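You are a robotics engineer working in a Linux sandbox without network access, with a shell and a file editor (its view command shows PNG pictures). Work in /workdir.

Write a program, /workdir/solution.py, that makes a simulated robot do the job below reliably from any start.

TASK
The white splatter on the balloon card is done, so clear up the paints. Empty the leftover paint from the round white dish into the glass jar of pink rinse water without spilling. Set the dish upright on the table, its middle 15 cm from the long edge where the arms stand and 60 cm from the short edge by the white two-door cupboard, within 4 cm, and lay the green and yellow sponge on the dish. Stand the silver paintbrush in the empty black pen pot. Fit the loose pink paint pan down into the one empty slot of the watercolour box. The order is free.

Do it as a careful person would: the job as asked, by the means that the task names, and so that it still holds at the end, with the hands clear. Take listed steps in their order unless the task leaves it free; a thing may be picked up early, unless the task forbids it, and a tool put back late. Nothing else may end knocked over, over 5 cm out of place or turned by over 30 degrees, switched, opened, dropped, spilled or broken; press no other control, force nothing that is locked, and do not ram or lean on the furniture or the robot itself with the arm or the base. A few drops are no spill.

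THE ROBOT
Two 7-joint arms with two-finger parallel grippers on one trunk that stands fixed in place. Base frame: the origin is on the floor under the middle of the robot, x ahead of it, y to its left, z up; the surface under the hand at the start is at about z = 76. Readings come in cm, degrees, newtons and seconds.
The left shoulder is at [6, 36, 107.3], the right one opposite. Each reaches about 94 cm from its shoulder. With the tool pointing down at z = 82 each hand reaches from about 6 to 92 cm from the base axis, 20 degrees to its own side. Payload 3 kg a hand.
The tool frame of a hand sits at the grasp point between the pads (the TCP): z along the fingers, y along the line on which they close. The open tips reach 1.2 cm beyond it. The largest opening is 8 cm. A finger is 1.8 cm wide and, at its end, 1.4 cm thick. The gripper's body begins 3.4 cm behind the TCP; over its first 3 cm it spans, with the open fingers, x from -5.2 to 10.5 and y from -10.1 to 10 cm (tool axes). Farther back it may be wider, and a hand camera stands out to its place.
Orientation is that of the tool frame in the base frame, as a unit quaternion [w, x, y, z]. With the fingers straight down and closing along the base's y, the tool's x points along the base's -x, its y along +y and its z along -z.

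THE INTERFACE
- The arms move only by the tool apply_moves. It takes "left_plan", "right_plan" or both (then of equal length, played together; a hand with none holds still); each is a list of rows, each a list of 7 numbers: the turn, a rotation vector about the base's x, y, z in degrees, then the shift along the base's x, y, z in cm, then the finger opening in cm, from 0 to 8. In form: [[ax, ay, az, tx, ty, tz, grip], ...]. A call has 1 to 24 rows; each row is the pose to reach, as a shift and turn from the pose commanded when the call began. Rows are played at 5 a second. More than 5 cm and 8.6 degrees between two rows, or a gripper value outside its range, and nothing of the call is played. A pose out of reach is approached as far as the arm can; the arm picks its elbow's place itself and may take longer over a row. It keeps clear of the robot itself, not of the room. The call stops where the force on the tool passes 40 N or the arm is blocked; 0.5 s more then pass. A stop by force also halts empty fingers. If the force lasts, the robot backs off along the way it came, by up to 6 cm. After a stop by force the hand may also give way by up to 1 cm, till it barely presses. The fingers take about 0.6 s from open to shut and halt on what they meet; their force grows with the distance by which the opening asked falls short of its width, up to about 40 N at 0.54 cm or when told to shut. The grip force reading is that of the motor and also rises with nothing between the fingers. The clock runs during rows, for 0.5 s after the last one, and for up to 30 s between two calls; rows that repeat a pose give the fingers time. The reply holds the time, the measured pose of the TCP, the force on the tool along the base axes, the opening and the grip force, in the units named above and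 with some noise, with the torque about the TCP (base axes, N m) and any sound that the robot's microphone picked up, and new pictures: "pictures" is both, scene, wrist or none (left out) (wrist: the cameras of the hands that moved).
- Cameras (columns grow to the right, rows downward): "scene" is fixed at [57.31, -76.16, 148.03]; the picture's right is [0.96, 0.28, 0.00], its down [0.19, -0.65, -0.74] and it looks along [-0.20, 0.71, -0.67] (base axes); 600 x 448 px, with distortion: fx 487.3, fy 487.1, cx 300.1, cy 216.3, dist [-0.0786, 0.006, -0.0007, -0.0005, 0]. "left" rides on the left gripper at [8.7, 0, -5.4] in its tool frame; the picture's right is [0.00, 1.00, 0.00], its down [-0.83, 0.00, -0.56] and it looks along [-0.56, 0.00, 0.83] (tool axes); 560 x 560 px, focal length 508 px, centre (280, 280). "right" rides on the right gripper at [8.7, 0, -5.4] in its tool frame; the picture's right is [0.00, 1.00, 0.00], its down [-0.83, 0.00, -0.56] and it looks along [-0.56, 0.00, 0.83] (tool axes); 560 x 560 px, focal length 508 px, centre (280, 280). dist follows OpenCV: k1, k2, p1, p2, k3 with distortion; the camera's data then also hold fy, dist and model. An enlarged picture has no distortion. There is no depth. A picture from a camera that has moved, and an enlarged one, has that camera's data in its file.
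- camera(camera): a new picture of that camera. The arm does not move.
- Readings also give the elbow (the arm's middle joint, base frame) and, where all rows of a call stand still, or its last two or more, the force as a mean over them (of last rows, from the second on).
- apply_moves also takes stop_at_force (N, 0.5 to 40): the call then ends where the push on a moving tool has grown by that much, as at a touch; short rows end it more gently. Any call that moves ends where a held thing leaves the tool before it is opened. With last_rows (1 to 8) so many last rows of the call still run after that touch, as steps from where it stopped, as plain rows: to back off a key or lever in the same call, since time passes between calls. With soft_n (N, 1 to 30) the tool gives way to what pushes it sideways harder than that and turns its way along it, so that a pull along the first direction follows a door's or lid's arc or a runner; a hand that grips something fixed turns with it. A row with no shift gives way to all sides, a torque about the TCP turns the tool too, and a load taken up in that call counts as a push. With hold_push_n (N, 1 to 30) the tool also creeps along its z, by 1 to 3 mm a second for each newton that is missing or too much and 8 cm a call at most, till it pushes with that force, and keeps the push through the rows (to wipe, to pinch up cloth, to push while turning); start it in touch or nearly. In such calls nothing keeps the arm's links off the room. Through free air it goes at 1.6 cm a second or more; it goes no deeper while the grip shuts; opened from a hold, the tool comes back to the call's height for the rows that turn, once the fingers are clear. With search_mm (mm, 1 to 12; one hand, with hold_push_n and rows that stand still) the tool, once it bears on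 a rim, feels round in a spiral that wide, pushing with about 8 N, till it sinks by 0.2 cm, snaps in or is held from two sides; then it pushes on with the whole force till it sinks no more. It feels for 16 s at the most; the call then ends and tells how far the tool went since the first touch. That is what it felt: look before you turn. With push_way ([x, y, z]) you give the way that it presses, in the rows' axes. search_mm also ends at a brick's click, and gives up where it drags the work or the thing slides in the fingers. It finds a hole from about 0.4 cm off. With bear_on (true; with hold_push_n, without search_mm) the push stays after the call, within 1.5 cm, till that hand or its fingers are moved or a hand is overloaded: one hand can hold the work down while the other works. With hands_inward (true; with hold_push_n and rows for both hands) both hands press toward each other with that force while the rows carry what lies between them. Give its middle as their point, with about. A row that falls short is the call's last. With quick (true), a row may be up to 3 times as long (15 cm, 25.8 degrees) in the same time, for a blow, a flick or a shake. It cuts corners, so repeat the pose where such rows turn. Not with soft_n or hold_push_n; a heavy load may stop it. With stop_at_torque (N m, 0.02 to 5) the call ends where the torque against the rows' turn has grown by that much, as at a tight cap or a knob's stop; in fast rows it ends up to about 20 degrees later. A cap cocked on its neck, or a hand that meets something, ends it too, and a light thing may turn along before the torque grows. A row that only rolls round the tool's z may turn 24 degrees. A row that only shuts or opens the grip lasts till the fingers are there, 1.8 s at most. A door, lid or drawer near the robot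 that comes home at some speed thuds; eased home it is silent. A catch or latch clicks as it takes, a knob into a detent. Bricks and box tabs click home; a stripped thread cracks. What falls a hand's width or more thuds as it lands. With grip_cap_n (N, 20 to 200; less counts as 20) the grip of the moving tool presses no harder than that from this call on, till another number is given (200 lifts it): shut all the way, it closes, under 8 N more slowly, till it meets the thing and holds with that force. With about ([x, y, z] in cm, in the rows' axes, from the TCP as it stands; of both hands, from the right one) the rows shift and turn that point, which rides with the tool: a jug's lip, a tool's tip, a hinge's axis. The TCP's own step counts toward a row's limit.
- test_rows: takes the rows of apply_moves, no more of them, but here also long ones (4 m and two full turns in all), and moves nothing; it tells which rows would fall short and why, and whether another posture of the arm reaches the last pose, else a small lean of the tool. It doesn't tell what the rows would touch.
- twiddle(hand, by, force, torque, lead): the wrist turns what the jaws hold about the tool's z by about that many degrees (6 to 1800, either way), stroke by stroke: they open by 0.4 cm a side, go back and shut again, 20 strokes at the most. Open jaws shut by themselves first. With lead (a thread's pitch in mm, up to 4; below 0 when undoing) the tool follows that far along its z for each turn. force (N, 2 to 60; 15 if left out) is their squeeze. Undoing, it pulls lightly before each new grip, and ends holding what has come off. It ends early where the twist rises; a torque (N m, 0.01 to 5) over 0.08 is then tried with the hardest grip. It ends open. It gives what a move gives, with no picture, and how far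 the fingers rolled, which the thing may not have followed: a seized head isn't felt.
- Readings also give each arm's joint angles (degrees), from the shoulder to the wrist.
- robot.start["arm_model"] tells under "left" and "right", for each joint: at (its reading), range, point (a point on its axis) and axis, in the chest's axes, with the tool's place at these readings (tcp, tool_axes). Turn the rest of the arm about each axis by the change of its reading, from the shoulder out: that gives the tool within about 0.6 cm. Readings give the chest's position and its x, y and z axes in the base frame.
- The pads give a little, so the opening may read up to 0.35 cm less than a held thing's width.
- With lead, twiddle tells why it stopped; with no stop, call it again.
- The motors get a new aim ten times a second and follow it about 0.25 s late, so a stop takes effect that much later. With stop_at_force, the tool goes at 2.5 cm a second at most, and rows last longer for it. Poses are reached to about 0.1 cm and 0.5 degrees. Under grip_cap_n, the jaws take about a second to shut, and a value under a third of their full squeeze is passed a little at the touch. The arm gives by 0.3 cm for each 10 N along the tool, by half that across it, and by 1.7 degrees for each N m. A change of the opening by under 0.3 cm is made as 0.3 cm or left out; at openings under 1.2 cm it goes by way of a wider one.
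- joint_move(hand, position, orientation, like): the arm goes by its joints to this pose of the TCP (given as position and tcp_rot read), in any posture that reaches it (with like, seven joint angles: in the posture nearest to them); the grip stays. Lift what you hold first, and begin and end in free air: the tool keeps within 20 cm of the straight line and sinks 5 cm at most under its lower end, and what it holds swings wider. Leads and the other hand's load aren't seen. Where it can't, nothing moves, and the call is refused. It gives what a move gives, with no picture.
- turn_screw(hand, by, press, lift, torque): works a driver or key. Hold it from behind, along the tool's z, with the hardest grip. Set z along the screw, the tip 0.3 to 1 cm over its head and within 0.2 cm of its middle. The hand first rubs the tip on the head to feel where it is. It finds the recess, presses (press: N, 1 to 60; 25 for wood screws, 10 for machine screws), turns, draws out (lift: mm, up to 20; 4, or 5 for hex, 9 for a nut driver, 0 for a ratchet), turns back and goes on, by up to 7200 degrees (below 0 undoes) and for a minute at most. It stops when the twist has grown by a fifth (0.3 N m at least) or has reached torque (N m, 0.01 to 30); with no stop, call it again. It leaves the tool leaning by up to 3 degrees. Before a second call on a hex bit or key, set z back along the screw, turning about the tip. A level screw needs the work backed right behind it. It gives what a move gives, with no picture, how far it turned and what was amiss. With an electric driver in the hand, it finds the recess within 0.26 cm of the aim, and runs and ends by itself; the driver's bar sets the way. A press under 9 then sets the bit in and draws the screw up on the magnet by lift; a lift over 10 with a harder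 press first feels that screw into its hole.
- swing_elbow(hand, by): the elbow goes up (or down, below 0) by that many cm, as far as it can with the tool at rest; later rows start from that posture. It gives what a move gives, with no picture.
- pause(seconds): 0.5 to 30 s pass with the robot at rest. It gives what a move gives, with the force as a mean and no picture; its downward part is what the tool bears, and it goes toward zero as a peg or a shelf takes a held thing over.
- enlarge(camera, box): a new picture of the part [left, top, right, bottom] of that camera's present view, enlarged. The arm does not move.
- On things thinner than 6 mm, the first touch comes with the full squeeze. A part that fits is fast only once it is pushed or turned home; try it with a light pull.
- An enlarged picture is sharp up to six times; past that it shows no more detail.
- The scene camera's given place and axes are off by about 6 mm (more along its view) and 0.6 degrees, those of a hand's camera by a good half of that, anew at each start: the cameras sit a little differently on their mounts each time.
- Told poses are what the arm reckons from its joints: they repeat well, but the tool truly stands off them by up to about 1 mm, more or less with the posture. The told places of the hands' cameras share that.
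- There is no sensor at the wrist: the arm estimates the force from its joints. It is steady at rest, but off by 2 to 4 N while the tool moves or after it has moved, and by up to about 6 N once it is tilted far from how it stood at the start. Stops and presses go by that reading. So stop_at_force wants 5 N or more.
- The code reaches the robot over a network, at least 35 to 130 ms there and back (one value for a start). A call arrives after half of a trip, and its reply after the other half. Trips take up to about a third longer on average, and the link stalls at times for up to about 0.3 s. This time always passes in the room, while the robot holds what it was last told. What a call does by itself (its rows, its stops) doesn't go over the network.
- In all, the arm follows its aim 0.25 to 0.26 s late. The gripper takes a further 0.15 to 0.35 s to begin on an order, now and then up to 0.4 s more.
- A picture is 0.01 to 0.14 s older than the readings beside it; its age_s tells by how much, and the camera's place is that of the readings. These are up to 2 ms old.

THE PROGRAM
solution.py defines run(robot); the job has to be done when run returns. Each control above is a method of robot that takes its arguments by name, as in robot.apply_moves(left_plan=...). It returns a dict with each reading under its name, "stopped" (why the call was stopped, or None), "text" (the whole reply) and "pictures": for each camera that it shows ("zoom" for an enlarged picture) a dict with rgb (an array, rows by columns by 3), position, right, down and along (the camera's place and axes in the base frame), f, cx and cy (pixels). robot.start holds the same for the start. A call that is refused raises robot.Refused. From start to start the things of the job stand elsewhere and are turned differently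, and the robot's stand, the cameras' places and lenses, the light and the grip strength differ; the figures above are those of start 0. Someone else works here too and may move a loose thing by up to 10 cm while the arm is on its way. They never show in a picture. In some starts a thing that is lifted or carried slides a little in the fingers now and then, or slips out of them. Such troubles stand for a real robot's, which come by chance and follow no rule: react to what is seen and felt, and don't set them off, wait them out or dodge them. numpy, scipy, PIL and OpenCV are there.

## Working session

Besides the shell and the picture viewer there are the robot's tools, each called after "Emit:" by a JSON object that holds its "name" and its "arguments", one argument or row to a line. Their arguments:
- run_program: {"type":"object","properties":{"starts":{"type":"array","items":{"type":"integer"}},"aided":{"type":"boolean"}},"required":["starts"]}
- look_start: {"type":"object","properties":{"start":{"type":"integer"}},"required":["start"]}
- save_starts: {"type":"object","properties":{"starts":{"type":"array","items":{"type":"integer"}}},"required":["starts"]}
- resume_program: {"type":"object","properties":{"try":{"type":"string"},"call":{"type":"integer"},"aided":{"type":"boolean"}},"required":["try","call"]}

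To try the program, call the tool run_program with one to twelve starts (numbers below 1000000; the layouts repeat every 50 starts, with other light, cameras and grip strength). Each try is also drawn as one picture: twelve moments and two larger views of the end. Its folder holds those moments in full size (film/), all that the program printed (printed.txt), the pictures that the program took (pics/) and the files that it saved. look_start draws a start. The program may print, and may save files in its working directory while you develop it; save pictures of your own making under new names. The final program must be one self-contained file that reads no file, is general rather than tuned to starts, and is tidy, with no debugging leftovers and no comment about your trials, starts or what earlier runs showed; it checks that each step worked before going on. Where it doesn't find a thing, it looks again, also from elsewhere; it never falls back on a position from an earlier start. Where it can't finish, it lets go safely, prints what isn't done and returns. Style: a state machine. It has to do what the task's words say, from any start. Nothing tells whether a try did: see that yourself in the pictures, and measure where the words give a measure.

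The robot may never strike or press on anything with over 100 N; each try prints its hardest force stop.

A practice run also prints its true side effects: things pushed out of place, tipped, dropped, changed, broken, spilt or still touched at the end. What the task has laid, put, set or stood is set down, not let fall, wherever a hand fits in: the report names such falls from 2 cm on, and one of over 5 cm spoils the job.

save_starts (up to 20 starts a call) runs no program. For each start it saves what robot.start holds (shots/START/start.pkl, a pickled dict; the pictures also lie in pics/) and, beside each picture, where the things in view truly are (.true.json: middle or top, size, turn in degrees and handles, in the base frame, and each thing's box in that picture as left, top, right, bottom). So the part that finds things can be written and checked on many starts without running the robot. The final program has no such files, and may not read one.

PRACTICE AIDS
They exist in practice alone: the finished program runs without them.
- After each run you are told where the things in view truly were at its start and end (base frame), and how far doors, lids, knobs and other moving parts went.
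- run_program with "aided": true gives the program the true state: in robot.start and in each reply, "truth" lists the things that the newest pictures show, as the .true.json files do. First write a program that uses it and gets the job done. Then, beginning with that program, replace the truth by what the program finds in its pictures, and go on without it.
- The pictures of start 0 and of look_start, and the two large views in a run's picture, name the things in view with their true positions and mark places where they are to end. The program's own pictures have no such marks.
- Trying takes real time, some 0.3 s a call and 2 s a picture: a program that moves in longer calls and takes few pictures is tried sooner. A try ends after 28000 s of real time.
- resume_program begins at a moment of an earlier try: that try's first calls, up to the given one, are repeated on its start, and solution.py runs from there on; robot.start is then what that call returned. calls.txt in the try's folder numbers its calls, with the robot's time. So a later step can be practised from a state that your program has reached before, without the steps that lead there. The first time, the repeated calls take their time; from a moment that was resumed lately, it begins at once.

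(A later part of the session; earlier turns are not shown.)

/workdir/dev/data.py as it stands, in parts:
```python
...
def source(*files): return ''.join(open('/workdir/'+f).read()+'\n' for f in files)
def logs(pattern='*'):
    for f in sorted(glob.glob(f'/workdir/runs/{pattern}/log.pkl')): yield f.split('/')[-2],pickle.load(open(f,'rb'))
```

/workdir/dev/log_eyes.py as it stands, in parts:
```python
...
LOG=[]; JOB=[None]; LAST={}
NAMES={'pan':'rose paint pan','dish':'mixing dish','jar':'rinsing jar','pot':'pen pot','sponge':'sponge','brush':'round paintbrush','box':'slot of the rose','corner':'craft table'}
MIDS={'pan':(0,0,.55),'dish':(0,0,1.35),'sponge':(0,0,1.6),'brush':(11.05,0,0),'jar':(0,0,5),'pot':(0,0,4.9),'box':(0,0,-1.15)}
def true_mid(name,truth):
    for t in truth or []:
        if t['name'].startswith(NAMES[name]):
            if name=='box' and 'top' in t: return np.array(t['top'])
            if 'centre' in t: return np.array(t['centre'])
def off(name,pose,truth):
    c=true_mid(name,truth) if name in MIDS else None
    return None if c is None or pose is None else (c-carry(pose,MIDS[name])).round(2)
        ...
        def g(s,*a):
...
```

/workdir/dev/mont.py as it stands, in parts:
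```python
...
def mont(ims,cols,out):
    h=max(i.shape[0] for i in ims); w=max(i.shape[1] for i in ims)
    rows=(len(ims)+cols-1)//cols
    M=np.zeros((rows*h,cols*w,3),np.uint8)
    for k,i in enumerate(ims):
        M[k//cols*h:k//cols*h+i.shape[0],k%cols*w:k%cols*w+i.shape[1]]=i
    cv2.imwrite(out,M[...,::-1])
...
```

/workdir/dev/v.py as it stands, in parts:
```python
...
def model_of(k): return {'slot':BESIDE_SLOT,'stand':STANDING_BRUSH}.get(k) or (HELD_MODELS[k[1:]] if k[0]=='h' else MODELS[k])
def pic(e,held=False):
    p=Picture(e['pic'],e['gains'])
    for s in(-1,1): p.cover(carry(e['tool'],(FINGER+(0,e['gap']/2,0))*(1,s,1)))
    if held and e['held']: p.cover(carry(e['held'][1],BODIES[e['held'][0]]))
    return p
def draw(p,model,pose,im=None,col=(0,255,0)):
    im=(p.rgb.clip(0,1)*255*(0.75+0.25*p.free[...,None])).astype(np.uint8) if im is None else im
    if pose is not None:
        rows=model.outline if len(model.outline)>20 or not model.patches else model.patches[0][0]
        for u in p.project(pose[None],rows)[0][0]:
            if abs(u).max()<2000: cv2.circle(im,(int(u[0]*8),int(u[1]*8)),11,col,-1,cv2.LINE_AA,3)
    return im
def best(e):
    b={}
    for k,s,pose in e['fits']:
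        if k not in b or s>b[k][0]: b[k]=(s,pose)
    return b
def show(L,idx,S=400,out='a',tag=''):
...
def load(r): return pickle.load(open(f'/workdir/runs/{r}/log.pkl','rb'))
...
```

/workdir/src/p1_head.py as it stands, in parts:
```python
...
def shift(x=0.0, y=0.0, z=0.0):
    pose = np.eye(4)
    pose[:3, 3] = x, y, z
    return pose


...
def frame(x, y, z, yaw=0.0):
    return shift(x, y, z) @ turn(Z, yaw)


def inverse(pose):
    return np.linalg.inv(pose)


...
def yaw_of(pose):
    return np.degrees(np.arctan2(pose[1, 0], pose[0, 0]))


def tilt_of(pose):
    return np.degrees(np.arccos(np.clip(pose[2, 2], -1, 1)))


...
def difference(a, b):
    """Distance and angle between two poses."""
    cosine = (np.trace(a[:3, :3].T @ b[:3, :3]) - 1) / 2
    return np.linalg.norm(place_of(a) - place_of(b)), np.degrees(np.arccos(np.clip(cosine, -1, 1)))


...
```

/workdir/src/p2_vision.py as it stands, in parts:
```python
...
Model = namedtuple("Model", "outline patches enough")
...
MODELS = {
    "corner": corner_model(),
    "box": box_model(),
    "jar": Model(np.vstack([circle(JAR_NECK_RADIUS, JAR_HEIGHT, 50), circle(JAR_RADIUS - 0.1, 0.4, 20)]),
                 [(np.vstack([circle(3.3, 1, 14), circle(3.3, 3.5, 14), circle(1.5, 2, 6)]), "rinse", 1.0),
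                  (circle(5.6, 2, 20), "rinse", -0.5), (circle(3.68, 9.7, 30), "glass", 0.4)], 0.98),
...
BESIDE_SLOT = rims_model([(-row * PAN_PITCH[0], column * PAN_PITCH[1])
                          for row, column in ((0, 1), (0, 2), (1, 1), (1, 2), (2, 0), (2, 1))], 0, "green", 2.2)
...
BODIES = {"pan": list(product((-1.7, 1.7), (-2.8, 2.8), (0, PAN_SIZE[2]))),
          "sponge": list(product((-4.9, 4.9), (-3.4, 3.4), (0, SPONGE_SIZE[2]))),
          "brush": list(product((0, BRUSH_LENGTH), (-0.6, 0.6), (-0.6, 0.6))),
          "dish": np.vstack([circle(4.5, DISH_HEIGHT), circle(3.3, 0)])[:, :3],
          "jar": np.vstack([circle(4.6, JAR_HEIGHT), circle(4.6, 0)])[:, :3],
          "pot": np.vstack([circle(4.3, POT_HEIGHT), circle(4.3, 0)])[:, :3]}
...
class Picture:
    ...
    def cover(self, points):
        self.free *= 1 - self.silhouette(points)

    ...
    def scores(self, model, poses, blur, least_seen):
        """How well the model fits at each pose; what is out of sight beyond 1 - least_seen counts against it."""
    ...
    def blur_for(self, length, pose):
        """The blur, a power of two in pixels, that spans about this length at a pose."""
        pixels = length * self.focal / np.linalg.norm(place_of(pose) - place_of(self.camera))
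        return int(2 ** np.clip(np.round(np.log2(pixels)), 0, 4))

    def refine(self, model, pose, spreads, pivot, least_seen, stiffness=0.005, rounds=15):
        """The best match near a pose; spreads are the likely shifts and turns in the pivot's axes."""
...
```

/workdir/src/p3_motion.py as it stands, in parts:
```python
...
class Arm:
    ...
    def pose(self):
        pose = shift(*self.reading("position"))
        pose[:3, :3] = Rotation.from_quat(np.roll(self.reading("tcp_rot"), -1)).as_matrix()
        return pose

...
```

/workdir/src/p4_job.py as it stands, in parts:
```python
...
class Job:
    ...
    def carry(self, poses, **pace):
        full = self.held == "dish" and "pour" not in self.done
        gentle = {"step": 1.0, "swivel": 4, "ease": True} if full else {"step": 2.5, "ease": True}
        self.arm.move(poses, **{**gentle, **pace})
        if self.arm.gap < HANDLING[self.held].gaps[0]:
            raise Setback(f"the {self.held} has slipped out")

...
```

```bash
cd /workdir && export OMP_NUM_THREADS=1 OPENBLAS_NUM_THREADS=1 && python3 dev/v.py 019_start11 && python3 dev/v.py 019_start11 400 7 57 58 59 60 61 68 71 72 74 77 78; sed -n 20,46p runs/019_start11/calls.txt | cut -c1-200; cat dev/data.py
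```

```text
0@5:overview/corner1.95,box0.27,jar2.09,pot1.05,dish1.06,sponge0.43,pan0.35,brush1.30 1@8:overview/corner1.21,box0.79,jar0.67,pot1.05,dish1.88,sponge0.82,brush1.60 2@11:overview/corner1.13,box1.72,jar0.45,pot0.51,dish0.89,sponge0.58,brush1.33 3@17:overview/corner1.21,jar0.41,pot0.48,dish0.67,sponge1.58,pan1.59,brush1.14 4@21:overview/corner1.20,box1.28,jar0.42,pot0.51,dish0.84,sponge0.75,pan1.64,brush1.95 5@27:look_at/pan1.57 6@29:look_at/pan1.61 7@34:find_held/hpan3.17 8@38:find_held/hpan3.22 9@49:overview/pan1.61 10@54:look_at/pan1.58 11@56:look_at/pan1.61 12@61:find_held/hpan3.13 13@65:find_held/hpan3.21 14@76:overview/pan1.61 15@81:look_at/pan1.57 16@83:look_at/pan1.62 17@88:find_held/hpan3.19 18@92:find_held/hpan3.18 19@103:overview/pan1.61 20@108:look_at/pan1.58 21@110:look_at/pan1.61 22@115:find_held/hpan3.15 23@119:find_held/hpan3.18 24@130:overview/pan1.60 25@135:look_at/pan1.59 26@137:look_at/pan1.60 27@142:find_held/hpan3.18 28@146:find_held/hpan3.16 29@162:look_at/dish1.75 30@164:look_at/dish1.58 31@169:find_held/hdish0.98 32@174:find_held/hdish0.98 33@175:watch/ 34@176:look_at/jar1.43 35@178:watch/ 36@180:watch/ 37@182:watch/ 38@184:watch/ 39@186:watch/ 40@188:watch/ 41@192:find_held/hdish1.02 42@196:find_held/hdish0.86 43@208:overview/dish1.92 44@212:look_at/sponge1.36 45@214:look_at/sponge1.33 46@219:sponge_is_held/ 47@222:sponge_is_held/ 48@223:watch/ 49@224:look_at/dish1.75 50@226:watch/ 51@228:watch/ 52@231:watch/ 53@235:lay_sponge/sponge1.39 54@241:look_at/brush1.75 55@243:look_at/brush1.66 56@248:find_held/hbrush0.71 57@252:find_held/hbrush0.60 58@253:watch/ 59@254:look_at/pot0.71 60@256:look_at/pot0.39 61@261:find_held/hbrush0.77 62@273:overview/pot1.09 63@277:overview/brush1.91 64@282:look_at/brush1.76 65@284:look_at/brush1.69 66@289:find_held/hbrush0.60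 67@293:find_held/hbrush0.40 68@294:watch/ 69@295:look_at/pot1.14 70@297:watch/ 71@299:watch/ 72@302:watch/ 73@305:find_held/hbrush0.40 74@306:watch/ 75@307:look_at/pot1.20 76@309:watch/ 77@311:watch/ 78@314:watch/ 79@318:stand_brush/stand1.26 80@323:overview/pot1.06,stand1.36 81@326:overview/sponge1.47
20 27.8 s joint_move
21 27.8 s camera
22 43.0 s joint_move
23 45.8 s joint_move
24 48.6 s joint_move
25 48.7 s test_rows
26 50.0 s apply_moves
27 50.1 s camera
28 52.0 s apply_moves
29 52.1 s camera
30 54.9 s apply_moves
31 56.7 s apply_moves
32 57.9 s pause
33 59.9 s apply_moves
34 59.9 s camera
35 61.6 s pause
36 61.7 s test_rows
37 63.9 s apply_moves
38 63.9 s camera
39 65.9 s apply_moves
40 67.7 s apply_moves
41 69.8 s apply_moves
42 71.9 s apply_moves
43 73.7 s apply_moves
44 75.4 s apply_moves
45 77.0 s apply_moves
46 77.8 s joint_move
import sys,pickle,glob,numpy as np,cv2
sys.path.insert(0,'/workdir/dev')
from mont import mont
def source(*files): return ''.join(open('/workdir/'+f).read()+'\n' for f in files)
def logs(pattern='*'):
    for f in sorted(glob.glob(f'/workdir/runs/{pattern}/log.pkl')): yield f.split('/')[-2],pickle.load(open(f,'rb'))
```

View /workdir/view/a.png

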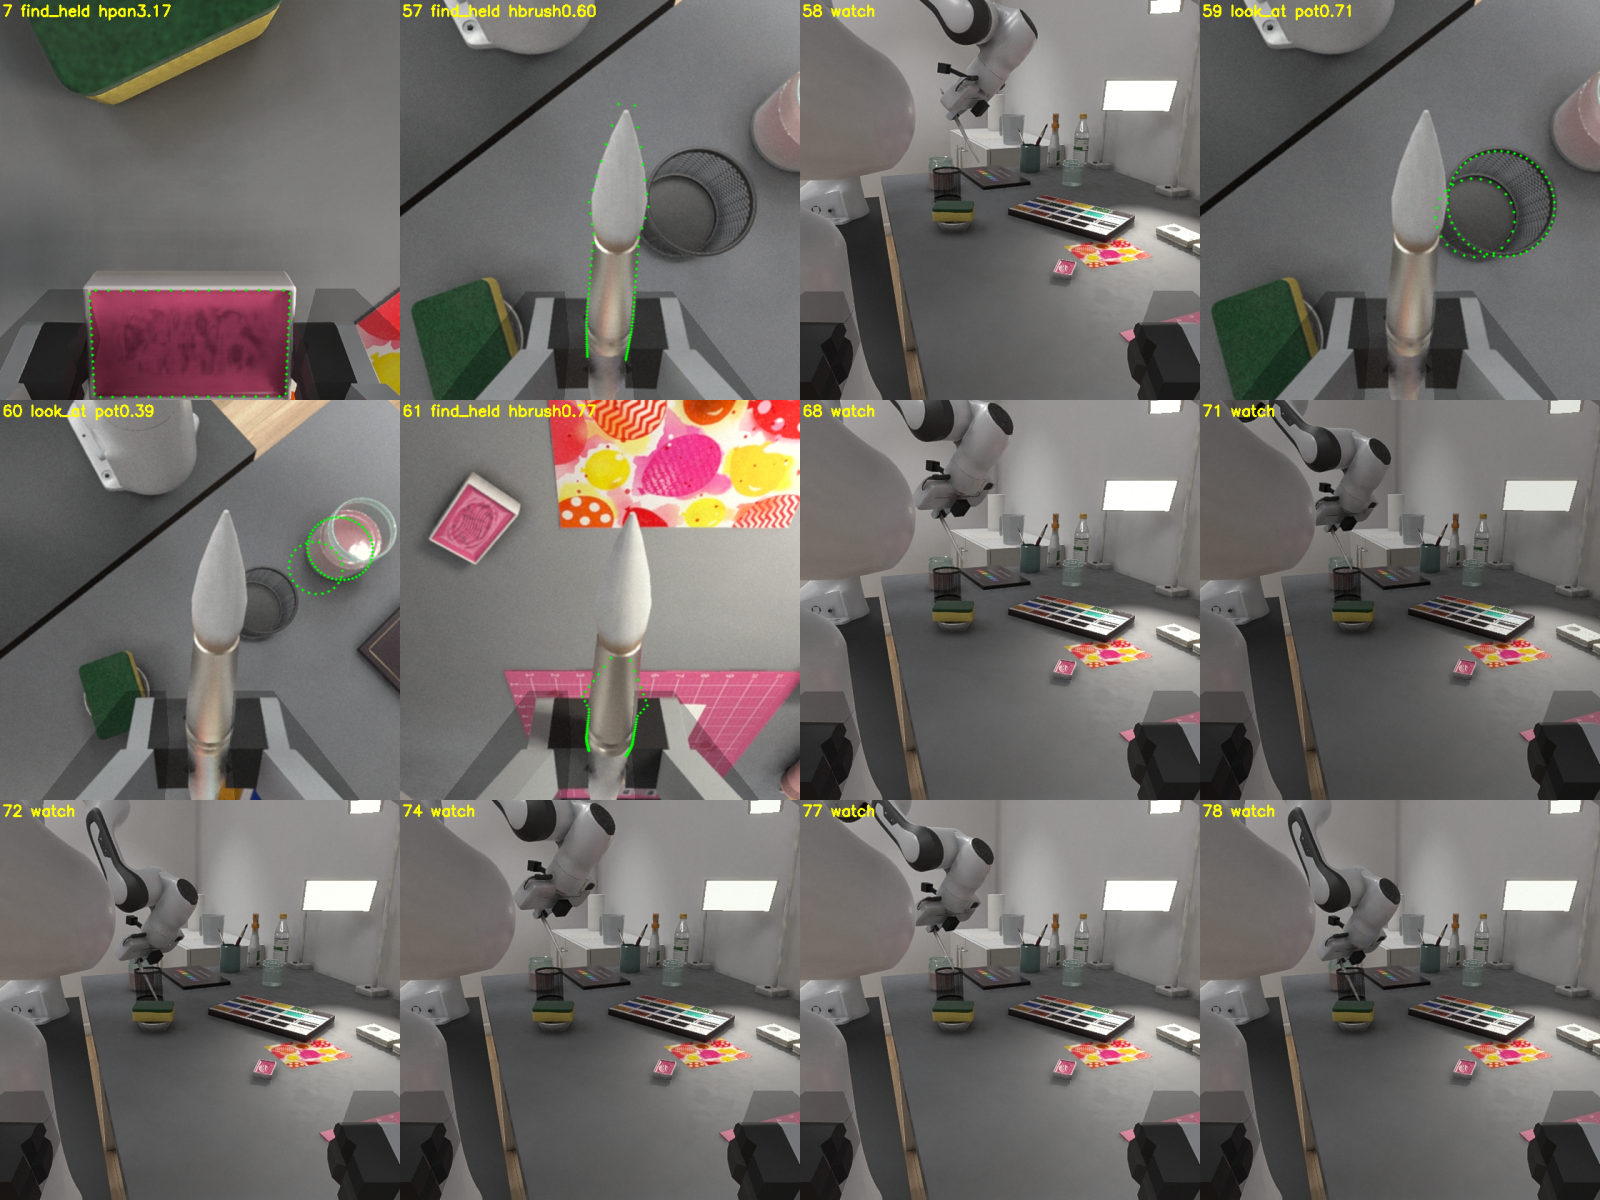

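```bash
cd /workdir && export OMP_NUM_THREADS=1 OPENBLAS_NUM_THREADS=1 && cat > dev/t1.py <<'E'
from v import *
exec(source('src/p4_job.py'))
for r in ['019_start11','019_start3','019_start5','019_start9']:
    L=load(r)
    for i,e in enumerate(L):
        if e['mode']=='find_held' and e['held'][0]=='pan':
            g0=inverse(e['held'][1])@e['tool']; g=inverse(best(e)['hpan'][1])@e['tool']
            print(r,i,e['arm'],'lean %.1f %.1f'%(np.degrees(np.arcsin(g0[0,2])),np.degrees(np.arcsin(g[0,2]))),g0[:3,3],g[:3,3],'%.2f'%g[1,1],'gap',e['gap'])
            if i>10: break
print()
for r in sorted(glob.glob('/workdir/runs/01[89]*')):
    r=r.split('/')[-1]; L=load(r)
    for i,e in enumerate(L):
        if e['mode']=='find_held' and e['held'][0]=='brush':
            t=true_mid('brush',e['truth']); f=best(e)['hbrush']
            loc=lambda p: carry(inverse(e['tool']),p)
            print(r,i,'%.2f'%f[0],'true',None if t is None else loc(t),'exp',loc(carry(e['held'][1],MIDS['brush'])),'fit',loc(carry(f[1],MIDS['brush'])),'ang %.1f'%difference(f[1],e['held'][1])[1])
E
python3 dev/t1.py
```

```text
019_start11 7 right lean 24.7 25.3 [-0.32 -0.03  1.99] [-0.28 -0.33  1.37] -1.00 gap 5.36
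019_start11 8 right lean 25.3 25.5 [-0.28 -0.33  1.37] [-0.28 -0.3   1.4 ] -1.00 gap 5.36
019_start11 12 right lean 25.0 25.6 [-0.34 -0.07  2.04] [-0.29 -0.37  1.42] -1.00 gap 5.36
019_start3 7 left lean 18.8 19.6 [-0.22 -0.    1.98] [-0.26  0.13  2.  ] -1.00 gap 5.4
019_start3 8 left lean 19.6 18.9 [-0.26  0.13  2.  ] [-0.22  0.16  1.98] -1.00 gap 5.4
019_start3 11 left lean 18.9 18.6 [-0.22  0.16  1.98] [-0.27  0.15  2.03] -1.00 gap 5.4
019_start5 7 left lean 24.7 25.4 [-0.31  0.02  2.03] [-0.26  0.09  2.29] -1.00 gap 5.36
019_start5 8 left lean 25.4 24.8 [-0.26  0.09  2.29] [-0.27  0.1   2.3 ] -1.00 gap 5.36
019_start5 11 left lean 24.8 23.8 [-0.27  0.1   2.3 ] [-0.25  0.02  2.31] -1.00 gap 5.36
019_start9 7 left lean 25.2 25.3 [-0.3  -0.03  2.01] [-0.3  -0.28  1.9 ] -1.00 gap 5.36
019_start9 8 left lean 25.3 26.5 [-0.3  -0.28  1.9 ] [-0.38 -0.37  1.92] -1.00 gap 5.36
019_start9 11 left lean 26.5 26.1 [-0.38 -0.37  1.92] [-0.4  -0.39  1.96] -1.00 gap 5.36

018_start3 69 0.61 true [-1.65  0.08  1.33] exp [-2.21 -0.1   0.98] fit [-2.01  0.27  0.95] ang 2.3
018_start3 70 0.52 true [-1.6  -0.01  1.27] exp [-2.01  0.27  0.95] fit [-1.65  0.07  0.78] ang 0.8
018_start5 142 0.68 true [-2.19 -0.06  1.01] exp [-2.28 -0.04  1.21] fit [-2.76 -0.1   1.3 ] ang 0.3
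018_start5 143 0.82 true [-2.23  0.06  1.03] exp [-2.76 -0.1   1.3 ] fit [-2.31 -0.07  1.49] ang 3.7
018_start5 146 0.57 true [-1.98  0.09  1.58] exp [-1.99 -0.05  1.54] fit [-2.13 -0.    1.69] ang 0.6
018_start5 147 0.48 true [-1.92 -0.05  1.53] exp [-2.13 -0.    1.69] fit [-2.05 -0.11  1.69] ang 0.3
018_start9 122 0.56 true [-1.57 -0.    1.56] exp [-2.11 -0.    0.97] fit [-2.18 -0.06  1.19] ang 1.5
018_start9 123 0.46 true [-1.59 -0.07  1.5 ] exp [-2.18 -0.06  1.19] fit [-2.09 -0.16  1.09] ang 1.9
019_start11 56 0.71 true [-2.86  0.1   0.72] exp [-2.17  0.    0.66] fit [-2.11  0.18  1.01] ang 4.1
019_start11 57 0.60 true [-2.83 -0.02  0.74] exp [-2.11  0.18  1.01] fit [-2.11  0.18  0.99] ang 0.4
019_start11 61 0.77 true [-2.82  0.04  0.68] exp [-2.11  0.18  0.99] fit [-2.07  0.18  1.44] ang 8.7
019_start11 66 0.60 true [-3.1   0.08  1.17] exp [-2.29  0.04  0.71] fit [-2.38  0.17  1.32] ang 1.9
019_start11 67 0.40 true [-3.26 -0.05  0.79] exp [-2.38  0.17  1.32] fit [-2.31  0.2   1.45] ang 1.0
019_start11 73 0.40 true [-3.35 -0.04  0.81] exp [-2.38  0.17  1.32] fit [-2.24  0.2   1.53] ang 0.1
019_start3 42 0.59 true [-1.4   0.03  1.12] exp [-2.19 -0.01  0.71] fit [-2.29  0.49  0.82] ang 2.5
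019_start3 43 0.40 true [-1.38  0.    1.02] exp [-2.29  0.49  0.82] fit [-2.6   0.65  0.92] ang 1.6
019_start5 48 0.71 true [-1.5   0.05  0.78] exp [-2.21 -0.01  0.69] fit [-1.91  0.14  0.97] ang 5.4
019_start5 49 0.53 true [-1.5   0.01  0.83] exp [-1.91  0.14  0.97] fit [-1.93  0.18  0.93] ang 1.0
019_start9 48 0.58 true [-1.67 -0.04  1.1 ] exp [-2.33  0.    0.71] fit [-2.12 -0.29  1.04] ang 2.2
019_start9 49 0.48 true [-1.67 -0.06  1.06] exp [-2.12 -0.29  1.04] fit [-1.9  -0.18  1.02] ang 1.2
```

```bash
cd /workdir && export OMP_NUM_THREADS=1 OPENBLAS_NUM_THREADS=1 && cat > dev/t1.py <<'E'
from v import *
ims=[]
for r in ['019_start3','019_start5','019_start9']:
    L=load(r); idx=[]
    for i,e in enumerate(L):
        b=best(e)
        if 'hpan' in b or 'slot' in b:
            tp,tb=true_mid('pan',e['truth']),true_mid('box',e['truth'])
            k='hpan' if 'hpan' in b else 'slot'
            o=off('pan' if k=='hpan' else 'box',b[k][1],e['truth'])
            S=frame(*tb,30)@shift(z=1.15) if tb is not None else None
            rel=None if tp is None or tb is None else carry(inverse(S),tp)-(0,0,.55)
            print(r,i,e['call'],e['mode'],k,'%.2f'%b[k][0],'off',o,'true rel',rel,'yaw %.1f'%yaw_of(b[k][1]),'tilt %.1f'%tilt_of(b[k][1]),{k:round(v[0],2) for k,v in b.items()})
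            idx.append(i)
    if r!='019_start3': ims+=show(L,idx[2:10],400,None)
mont(ims,4,'/workdir/view/a.png')
E
python3 dev/t1.py; sed -n 39,70p runs/019_start5/calls.txt | tr '\n' ';'
```

```text
019_start3 7 40 find_held hpan 3.32 off [-0.3   0.13  0.06] true rel [-32.67   3.62   1.1 ] yaw 139.9 tilt 0.7 {'hpan': 3.32}
019_start3 8 44 find_held hpan 3.21 off [0.14 0.31 0.05] true rel [-4.54  2.74  5.6 ] yaw 29.6 tilt 0.8 {'hpan': 3.21}
019_start3 10 46 look_at slot 3.54 off [0.2  0.36 0.09] true rel [-4.54  2.74  5.6 ] yaw 29.8 tilt 0.0 {'slot': 3.54}
019_start3 11 48 find_held hpan 3.12 off [0.11 0.37 0.06] true rel [ 0.17 -0.1   1.1 ] yaw 29.9 tilt 0.7 {'hpan': 3.12}
019_start3 12 49 look_at slot 3.48 off [0.2  0.33 0.08] true rel [ 0.12 -0.19  1.1 ] yaw 29.9 tilt 0.0 {'slot': 3.48}
019_start3 13 53 find_held hpan 3.13 off [0.11 0.27 0.1 ] true rel [ 0.   0.  -0.3] yaw 29.9 tilt 1.0 {'hpan': 3.13}
019_start3 14 57 check_pan slot 3.45 off [0.16 0.28 0.2 ] true rel [ 0.05  0.09 -1.1 ] yaw 29.8 tilt 0.0 {'slot': 3.45, 'pan': 1.37}
019_start3 51 174 overview slot 3.74 off [0.32 0.07 0.51] true rel [ 0.05  0.09 -1.1 ] yaw 30.0 tilt 0.0 {'slot': 3.74, 'pan': 1.42}
019_start5 7 39 find_held hpan 3.24 off [-0.31  0.14  0.32] true rel [-43.48   7.9    1.1 ] yaw 134.2 tilt 0.4 {'hpan': 3.24}
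019_start5 8 43 find_held hpan 3.19 off [0.24 0.31 0.32] true rel [-5.48  3.51  5.9 ] yaw 29.8 tilt 1.2 {'hpan': 3.19}
019_start5 10 45 look_at slot 3.66 off [0.28 0.29 0.36] true rel [-5.48  3.51  5.9 ] yaw 29.6 tilt 0.0 {'slot': 3.66}
019_start5 11 47 find_held hpan 3.04 off [0.17 0.2  0.32] true rel [ 0.04 -0.14  1.1 ] yaw 29.9 tilt 1.8 {'hpan': 3.04}
019_start5 12 48 look_at slot 3.27 off [0.32 0.23 0.49] true rel [ 0.04 -0.14  1.1 ] yaw 30.0 tilt 0.0 {'slot': 3.27}
019_start5 13 52 find_held hpan 3.07 off [0.21 0.21 0.24] true rel [ 0.   0.  -0.4] yaw 30.1 tilt 0.5 {'hpan': 3.07}
019_start5 14 56 find_held hpan 3.20 off [0.18 0.32 0.21] true rel [-5.57  2.75  5.8 ] yaw 29.8 tilt 1.7 {'hpan': 3.2}
019_start5 16 58 look_at slot 3.19 off [0.23 0.21 0.3 ] true rel [-5.57  2.75  5.8 ] yaw 29.9 tilt 0.0 {'slot': 3.19}
019_start5 17 60 find_held hpan 3.01 off [0.22 0.27 0.26] true rel [ 0.26 -0.15  1.1 ] yaw 29.9 tilt 1.2 {'hpan': 3.01}
019_start5 18 61 look_at slot 3.34 off [0.25 0.31 0.37] true rel [ 0.26 -0.15  1.1 ] yaw 29.6 tilt 0.0 {'slot': 3.34}
019_start5 19 65 find_held hpan 3.08 off [0.13 0.28 0.22] true rel [ 0.05  0.09 -0.4 ] yaw 29.6 tilt 0.4 {'hpan': 3.08}
019_start5 20 69 check_pan slot 3.27 off [0.23 0.14 0.35] true rel [ 0.05  0.09 -1.1 ] yaw 29.4 tilt 0.0 {'slot': 3.27, 'pan': 1.44}
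019_start5 57 200 overview slot 3.72 off [ 0.17 -0.1   0.61] true rel [ 0.05  0.09 -1.1 ] yaw 29.6 tilt 0.0 {'slot': 3.72, 'pan': 1.47}
019_start9 7 39 find_held hpan 3.36 off [ 0.02 -0.37 -0.09] true rel [-48.55  -9.5    1.1 ] yaw -21.4 tilt 0.3 {'hpan': 3.36}
019_start9 8 43 find_held hpan 3.24 off [ 0.23 -0.24 -0.16] true rel [-5.41  3.24  5.3 ] yaw 30.1 tilt 2.2 {'hpan': 3.24}
019_start9 10 45 look_at slot 3.69 off [ 0.35 -0.28 -0.11] true rel [-5.41  3.24  5.3 ] yaw 29.7 tilt 0.0 {'slot': 3.69}
019_start9 11 47 find_held hpan 3.01 off [ 0.29 -0.29 -0.19] true rel [ 0.12 -0.19  1.1 ] yaw 30.1 tilt 1.8 {'hpan': 3.01}
019_start9 12 48 look_at slot 3.59 off [ 0.39 -0.26 -0.05] true rel [ 0.17 -0.1   1.1 ] yaw 29.7 tilt 0.0 {'slot': 3.59}
019_start9 13 52 find_held hpan 3.05 off [ 0.25 -0.24 -0.17] true rel [-0.31  0.06 -0.  ] yaw 29.7 tilt 0.9 {'hpan': 3.05}
019_start9 14 56 find_held hpan 3.25 off [ 0.22 -0.28 -0.14] true rel [-6.16  3.33  5.4 ] yaw 29.5 tilt 1.4 {'hpan': 3.25}
019_start9 16 58 look_at slot 3.33 off [ 0.32 -0.33 -0.14] true rel [-6.11  3.41  5.4 ] yaw 30.1 tilt 0.0 {'slot': 3.33}
019_start9 17 60 find_held hpan 3.02 off [ 0.28 -0.27 -0.19] true rel [ 0.17 -0.1   1.2 ] yaw 29.7 tilt 1.2 {'hpan': 3.02}
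019_start9 18 61 look_at slot 3.51 off [ 0.29 -0.32 -0.27] true rel [ 0.17 -0.1   1.2 ] yaw 30.4 tilt 0.0 {'slot': 3.51}
019_start9 19 65 find_held hpan 2.99 off [ 0.25 -0.27 -0.19] true rel [ 0.05  0.09 -0.2 ] yaw 30.3 tilt 0.7 {'hpan': 2.99}
019_start9 20 69 check_pan slot 3.41 off [ 0.23 -0.37 -0.07] true rel [ 0.05  0.09 -1.1 ] yaw 30.0 tilt 0.0 {'slot': 3.41, 'pan': 1.36}
019_start9 57 198 overview slot 3.72 off [-0.14 -0.58  0.22] true rel [ 0.05  0.09 -1.1 ] yaw 30.3 tilt 0.0 {'slot': 3.72, 'pan': 1.38}
39 79.1 s camera;40 79.5 s test_rows;41 83.0 s apply_moves;42 86.4 s apply_moves;43 86.5 s camera;44 86.9 s camera;45 87.0 s camera;46 89.2 s apply_moves;47 89.3 s camera;48 89.6 s camera;49 91.3 s apply_moves;50 95.3 s apply_moves;51 99.6 s apply_moves;52 99.7 s camera;53 101.7 s apply_moves;54 101.9 s test_rows;55 104.1 s apply_moves;56 104.3 s camera;57 104.6 s camera;58 104.8 s camera;59 106.9 s apply_moves;60 107.1 s camera;61 107.4 s camera;62 109.1 s apply_moves;63 113.0 s apply_moves;64 116.8 s apply_moves;65 117.0 s camera;66 119.0 s apply_moves;67 121.1 s apply_moves;68 122.7 s apply_moves;69 122.9 s camera;70 126.6 s joint_move;
```

View /workdir/view/a.png

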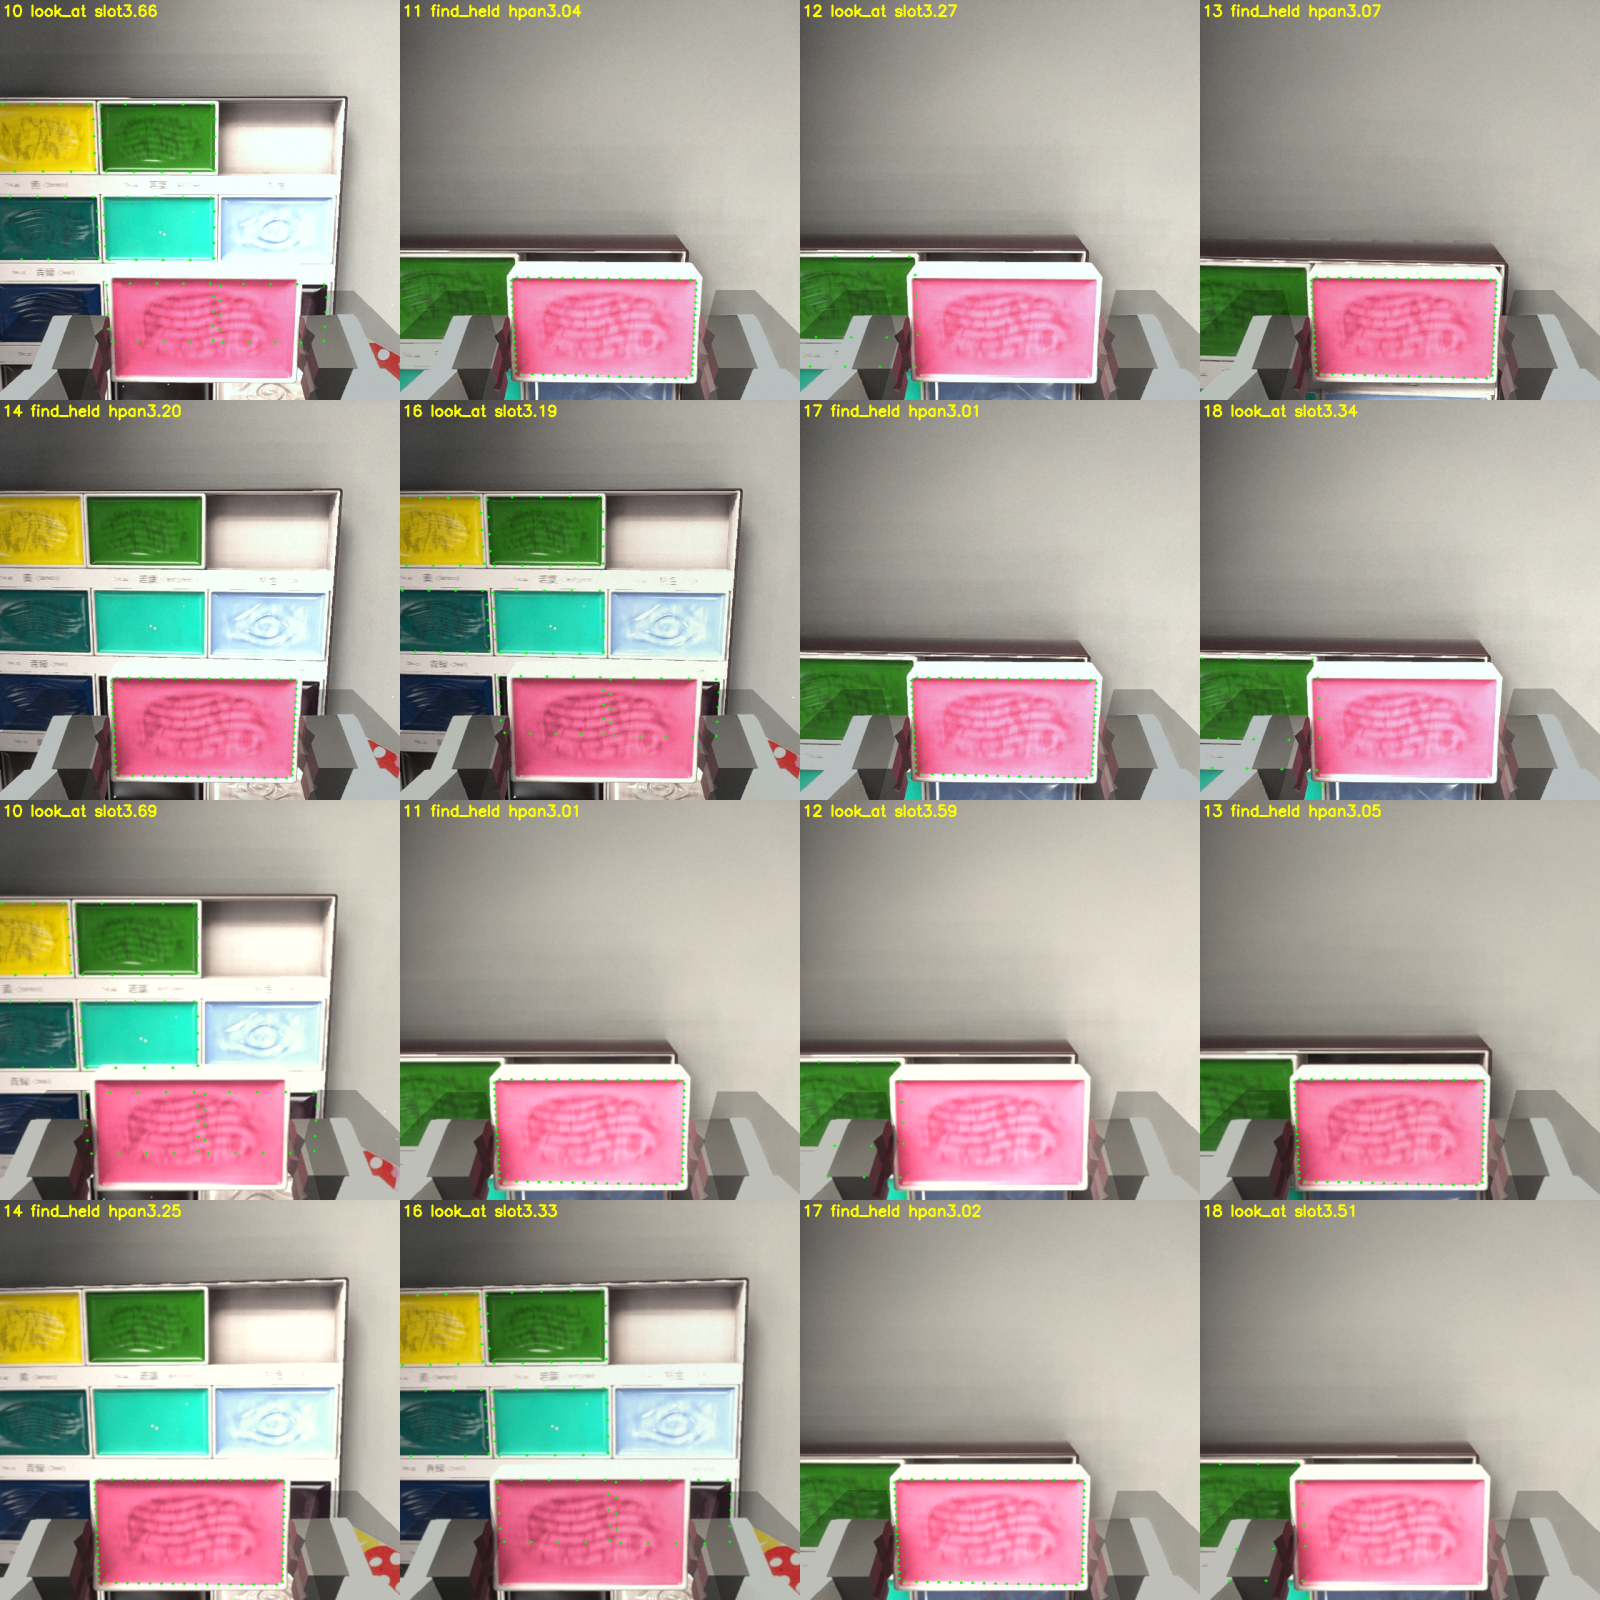

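```bash
cd /workdir && export OMP_NUM_THREADS=1 OPENBLAS_NUM_THREADS=1 && cat > dev/t1.py <<'E'
from v import *
for r in ['019_start3','019_start5','019_start9']:
    L=load(r); idx=[]
    for i,e in enumerate(L[:21]):
        b=best(e)
        if 'hpan' in b:
            g=inverse(e['tool'])@b['hpan'][1]
            p=pic(e); p.cover(carry(b['hpan'][1],BODIES['pan']))
            s0=e['places']['box']; m=p.refine(BESIDE_SLOT,s0,0.2*np.array([1,1,0,0,0,2.5]),s0,0.04)
            rel=inverse(m.pose)@b['hpan'][1]
            print(r,i,'pan in tool',g[:3,3],Rotation.from_matrix((inverse(b['hpan'][1])@e['tool'])[:3,:3]).as_euler('zyx',degrees=True),'| slot %.2f'%m.score,'moved',(inverse(s0)@m.pose)[:3,3],'rel',rel[:3,3],Rotation.from_matrix(rel[:3,:3]).as_rotvec(degrees=True),'true box',true_mid('box',e['truth']))
E
python3 dev/t1.py
```

```text
019_start3 7 pan in tool [-0.43  0.14  1.97] [  0.85  19.61 179.92] | slot 0.00 moved [-0. -0.  0.] rel [-32.91   3.54   1.04] [ -0.77   0.33 110.22] true box [73.6 -5.  76.8]
019_start3 8 pan in tool [-0.43  0.17  1.94] [   0.81   18.88 -179.91] | slot 3.44 moved [-0.74  0.17  0.  ] rel [-4.49  2.75  5.55] [-0.41 -0.73 -0.31] true box [73.6 -5.  76.8]
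019_start3 11 pan in tool [-0.38  0.19  2.01] [   1.12   18.57 -179.11] | slot 3.49 moved [0.05 0.06 0.  ] rel [ 0.2  -0.22  1.13] [-0.65 -0.36 -0.3 ] true box [73.6 -5.  76.8]
019_start3 13 pan in tool [-0.4   0.21  1.97] [   1.21   18.31 -178.63] | slot 2.92 moved [-0.18  0.02  0.  ] rel [ 0.08 -0.   -0.32] [-0.86 -0.47  0.41] true box [73.4 -5.1 76.8]
019_start5 7 pan in tool [-0.75  0.1   2.18] [  -0.07   25.43 -179.76] | slot 0.00 moved [-0. -0.  0.] rel [-43.36   7.17   0.78] [ -0.49  -0.03 104.41] true box [73.6 -5.  76.8]
019_start5 8 pan in tool [-0.72  0.15  2.2 ] [  -0.1    24.77 -178.89] | slot 2.93 moved [-0.38 -0.45  0.  ] rel [-5.52  3.49  5.58] [-0.85 -0.88  0.01] true box [73.6 -5.  76.8]
019_start5 11 pan in tool [-0.7   0.12  2.21] [   0.28   23.84 -177.45] | slot 3.33 moved [0.02 0.05 0.  ] rel [ 0.16 -0.18  1.14] [-1.62 -0.69 -0.1 ] true box [73.6 -5.  76.8]
019_start5 13 pan in tool [-0.69  0.16  2.19] [   0.45   23.78 -177.17] | slot 2.58 moved [-0.2   0.12  0.  ] rel [ 0.04 -0.02 -0.15] [-0.53  0.07 -0.05] true box [73.3 -5.  76.8]
019_start5 14 pan in tool [-0.69  0.16  2.14] [   0.21   24.52 -178.36] | slot 3.13 moved [-0.13  0.17  0.  ] rel [-5.63  2.6   6.07] [ 1.42  0.9  -0.34] true box [73.3 -5.  76.8]
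019_start5 17 pan in tool [-0.74  0.19  2.21] [   0.29   23.82 -177.49] | slot 3.38 moved [-0.1  -0.12  0.  ] rel [ 0.34 -0.09  1.14] [-0.79 -0.93  0.89] true box [73.3 -5.  76.8]
019_start5 19 pan in tool [-0.66  0.17  2.18] [   0.55   23.83 -177.25] | slot 2.56 moved [-0.02  0.06  0.  ] rel [-0.03  0.01 -0.25] [-0.25 -0.27 -0.48] true box [73.1 -5.1 76.8]
019_start9 7 pan in tool [-0.54 -0.3   1.84] [  0.01  25.28 179.4 ] | slot 0.00 moved [-0. -0.  0.] rel [-48.73  -9.3    1.19] [  0.31  -0.08 -51.19] true box [73.6  0.  76.8]
019_start9 8 pan in tool [-0.53 -0.32  1.9 ] [   0.36   26.49 -178.59] | slot 3.66 moved [-0.56  0.48  0.  ] rel [-5.33  3.08  5.46] [-1.8   1.32  0.46] true box [73.6  0.  76.8]
019_start9 11 pan in tool [-0.51 -0.29  1.95] [   0.77   26.13 -177.45] | slot 3.53 moved [-0.07 -0.01  0.  ] rel [ 0.26 -0.21  1.19] [-1.81 -0.35  0.78] true box [73.6  0.  76.8]
019_start9 13 pan in tool [-0.52 -0.28  1.89] [   0.76   26.7  -177.29] | slot 2.96 moved [0.07 0.04 0.  ] rel [-0.27 -0.07  0.11] [-0.68  0.53 -0.82] true box [73.6  0.  76.8]
019_start9 14 pan in tool [-0.54 -0.33  1.91] [   0.62   27.32 -178.35] | slot 3.31 moved [0.12 0.04 0.  ] rel [-6.12  3.26  5.48] [ 1.18  0.68 -0.75] true box [73.6  0.  76.8]
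019_start9 17 pan in tool [-0.53 -0.31  1.9 ] [   0.71   26.79 -177.65] | slot 3.42 moved [0.02 0.02 0.  ] rel [ 0.16 -0.2   1.25] [-1.06 -0.65 -1.01] true box [73.6  0.  76.8]
019_start9 19 pan in tool [-0.56 -0.29  1.92] [   0.72   26.45 -177.29] | slot 2.82 moved [0.   0.15 0.  ] rel [-0.02 -0.09 -0.28] [-0.46 -0.58  0.35] true box [73.5  0.  76.8]
```

```bash
cd /workdir && export OMP_NUM_THREADS=1 OPENBLAS_NUM_THREADS=1 && cat > dev/stats.py <<'E'
"""score statistics of logged fits: python3 dev/stats.py PATTERN"""
from v import *
from collections import defaultdict
R=defaultdict(list); W=defaultdict(list)
for r,L in logs(sys.argv[1]):
    for i,e in enumerate(L):
        for k in MODELS:
            f=[(s,p) for kk,s,p in e['fits'] if kk==k]
            if not f or e['mode']=='check_pan': continue
            if k=='corner':
                t=[np.array(t['top']) for q in L[:5] for t in q['truth'] or [] if t['name']=='craft table']
                if not t: continue
                d=lambda p: np.linalg.norm(t[0][:2]+(-44,85)-p[:2,3])
            else:
                t=true_mid(k,e['truth'])
                d=lambda p: 9 if t is None else np.linalg.norm((t-carry(p,MIDS[k]))[:2])
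            good=[s for s,p in f if d(p)<1.6]; bad=[s for s,p in f if d(p)>=2.5]
            m=e['mode'][:4]+('+'+e['held'][0] if e['held'] else '')
            if good: R[k,m].append((round(max(good),2),r[2:].replace('_start','s'),i))
            if bad: W[k,m].append((round(max(bad),2),r[2:].replace('_start','s'),i))
for key in sorted(set(R)|set(W)):
    a,b=sorted(R[key]),sorted(W[key])[::-1]
    print(key,MODELS[key[0]].enough,'right n=%d med %.2f'%(len(a),np.median([x[0] for x in a]) if a else 0),' '.join('%.2f(%s#%d)'%x for x in a[:3]),'| wrong',' '.join('%.2f(%s#%d)'%x for x in b[:2]))
E
python3 dev/stats.py '01[89]*'
```

```text
('box', 'look+pan') 1.1 right n=112 med 1.18 0.59(8s9#10) 0.62(8s11#80) 0.62(8s9#55) | wrong 1.23(8s5#53) 1.23(8s5#40)
('box', 'over') 1.1 right n=16 med 1.63 1.27(8s11#4) 1.28(9s11#4) 1.36(8s9#4) | wrong 1.13(9s9#2) 1.13(8s9#2)
('brush', 'look') 1.45 right n=27 med 1.75 1.25(8s11#126) 1.34(8s5#138) 1.57(8s11#129) | wrong 1.64(8s5#144) 1.54(8s9#120)
('brush', 'over') 1.45 right n=25 med 1.93 1.11(8s9#3) 1.15(8s11#3) 1.30(9s9#3) | wrong 1.64(8s11#1) 1.60(9s11#1)
('corner', 'over') 1.52 right n=8 med 1.96 1.93(8s9#0) 1.93(9s9#0) 1.95(9s11#0) | wrong 1.52(8s5#0) 1.50(9s3#0)
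('dish', 'look') 1.35 right n=16 med 1.69 1.58(9s11#30) 1.60(8s5#110) 1.61(9s5#22) | wrong 0.55(9s5#22) 0.55(9s5#21)
('dish', 'look+sponge') 1.35 right n=9 med 1.75 1.65(9s5#41) 1.71(8s5#131) 1.75(8s11#120) | wrong 
('dish', 'over') 1.35 right n=23 med 1.91 0.98(8s11#2) 1.52(8s9#3) 1.54(9s9#3) | wrong 1.62(8s9#1) 1.60(9s9#1)
('jar', 'look+dish') 0.98 right n=8 med 1.48 1.43(8s11#96) 1.43(9s11#34) 1.44(9s3#20) | wrong 0.97(8s9#96) 0.96(9s5#26)
('jar', 'over') 0.98 right n=14 med 1.47 1.26(8s5#0) 1.27(8s9#1) 1.28(9s5#0) | wrong 0.98(9s3#1) 0.98(8s3#1)
('pan', 'look') 1.08 right n=56 med 1.60 1.50(8s3#5) 1.52(9s3#5) 1.56(8s11#29) | wrong 0.85(9s11#20) 0.81(8s11#29)
('pan', 'over') 1.08 right n=35 med 1.59 1.38(9s9#57) 1.42(9s3#51) 1.47(9s5#57) | wrong 0.97(9s9#4) 0.97(9s11#4)
('pot', 'look+brush') 0.78 right n=10 med 1.13 0.00(9s11#60) 0.71(9s11#59) 0.81(9s5#51) | wrong 0.64(8s5#149) 0.63(8s9#125)
('pot', 'over') 0.78 right n=24 med 1.05 0.55(9s9#1) 0.56(8s9#1) 0.78(9s5#2) | wrong 0.67(9s9#1) 0.67(8s9#1)
('sponge', 'lay_') 0.92 right n=8 med 1.40 1.36(9s3#39) 1.38(8s3#63) 1.38(9s5#45) | wrong 0.76(9s9#45) 0.76(8s9#117)
('sponge', 'look') 0.92 right n=16 med 1.34 1.14(8s5#125) 1.14(9s5#37) 1.16(9s3#31) | wrong 1.10(9s11#45) 1.10(8s5#125)
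('sponge', 'over') 0.92 right n=20 med 1.50 0.81(8s11#1) 0.82(9s11#1) 1.03(8s5#1) | wrong 1.20(8s5#4) 1.17(9s5#4)
```

```bash
cd /workdir && export OMP_NUM_THREADS=1 OPENBLAS_NUM_THREADS=1 && cat > dev/t1.py <<'E'
from v import *
ims=[]
def one(r,i,k):
    e=load(r)[i]; p=pic(e,True); s,pose=best(e)[k]; im=draw(p,model_of(k),pose)
    m=model_of(k); parts=[p.scores(Model(m.outline,[],0),pose[None],p.blur_for(.07,pose),.6)[0]]
    parts+=[p.scores(Model(m.outline,[q],0),pose[None],p.blur_for(.07,pose),.6)[0]-parts[0] for q in m.patches]
    print(r,i,k,np.array(parts))
    cv2.putText(im,f'{r[2:]}#{i} {k} {s:.2f}',(3,22),0,.7,(255,255,0),2); ims.append(cv2.resize(im,(400,400),interpolation=cv2.INTER_AREA))
for a in [('019_start11',59,'pot'),('019_start5',51,'pot'),('019_start9',1,'pot'),('019_start5',2,'pot'),('019_start11',69,'pot'),('019_start11',0,'pot'),('019_start11',1,'brush'),('019_start9',1,'dish'),('019_start5',4,'sponge'),('019_start9',2,'box'),('019_start3',0,'corner'),('019_start3',1,'jar')]: one(*a)
mont(ims,4,'/workdir/view/a.png')
E
python3 dev/t1.py
```

```text
019_start11 59 pot [ 0.44  0.13  0.04 -0.    0.1 ]
019_start5 51 pot [ 0.52  0.14  0.05 -0.03  0.12]
019_start9 1 pot [ 0.5   0.1   0.01 -0.15  0.2 ]
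019_start5 2 pot [ 0.72  0.1   0.08 -0.04  0.2 ]
019_start11 69 pot [ 0.64  0.22  0.12 -0.04  0.2 ]
019_start11 0 pot [ 0.56  0.19  0.17 -0.08  0.2 ]
019_start11 1 brush [ 0.74  0.48  0.07  0.    0.2   0.2  -0.1 ]
019_start9 1 dish [0.93 0.55 0.04 0.07 0.11 0.2 ]
019_start5 4 sponge [ 0.77  0.1  -0.02  0.05  0.26]
019_start9 2 box [0.84 0.06 0.12 0.18 0.12 0.3  0.11]
019_start3 0 corner [0.65 0.4  0.   0.4  0.5 ]
019_start3 1 jar [ 0.63  0.86 -0.07  0.16]
```

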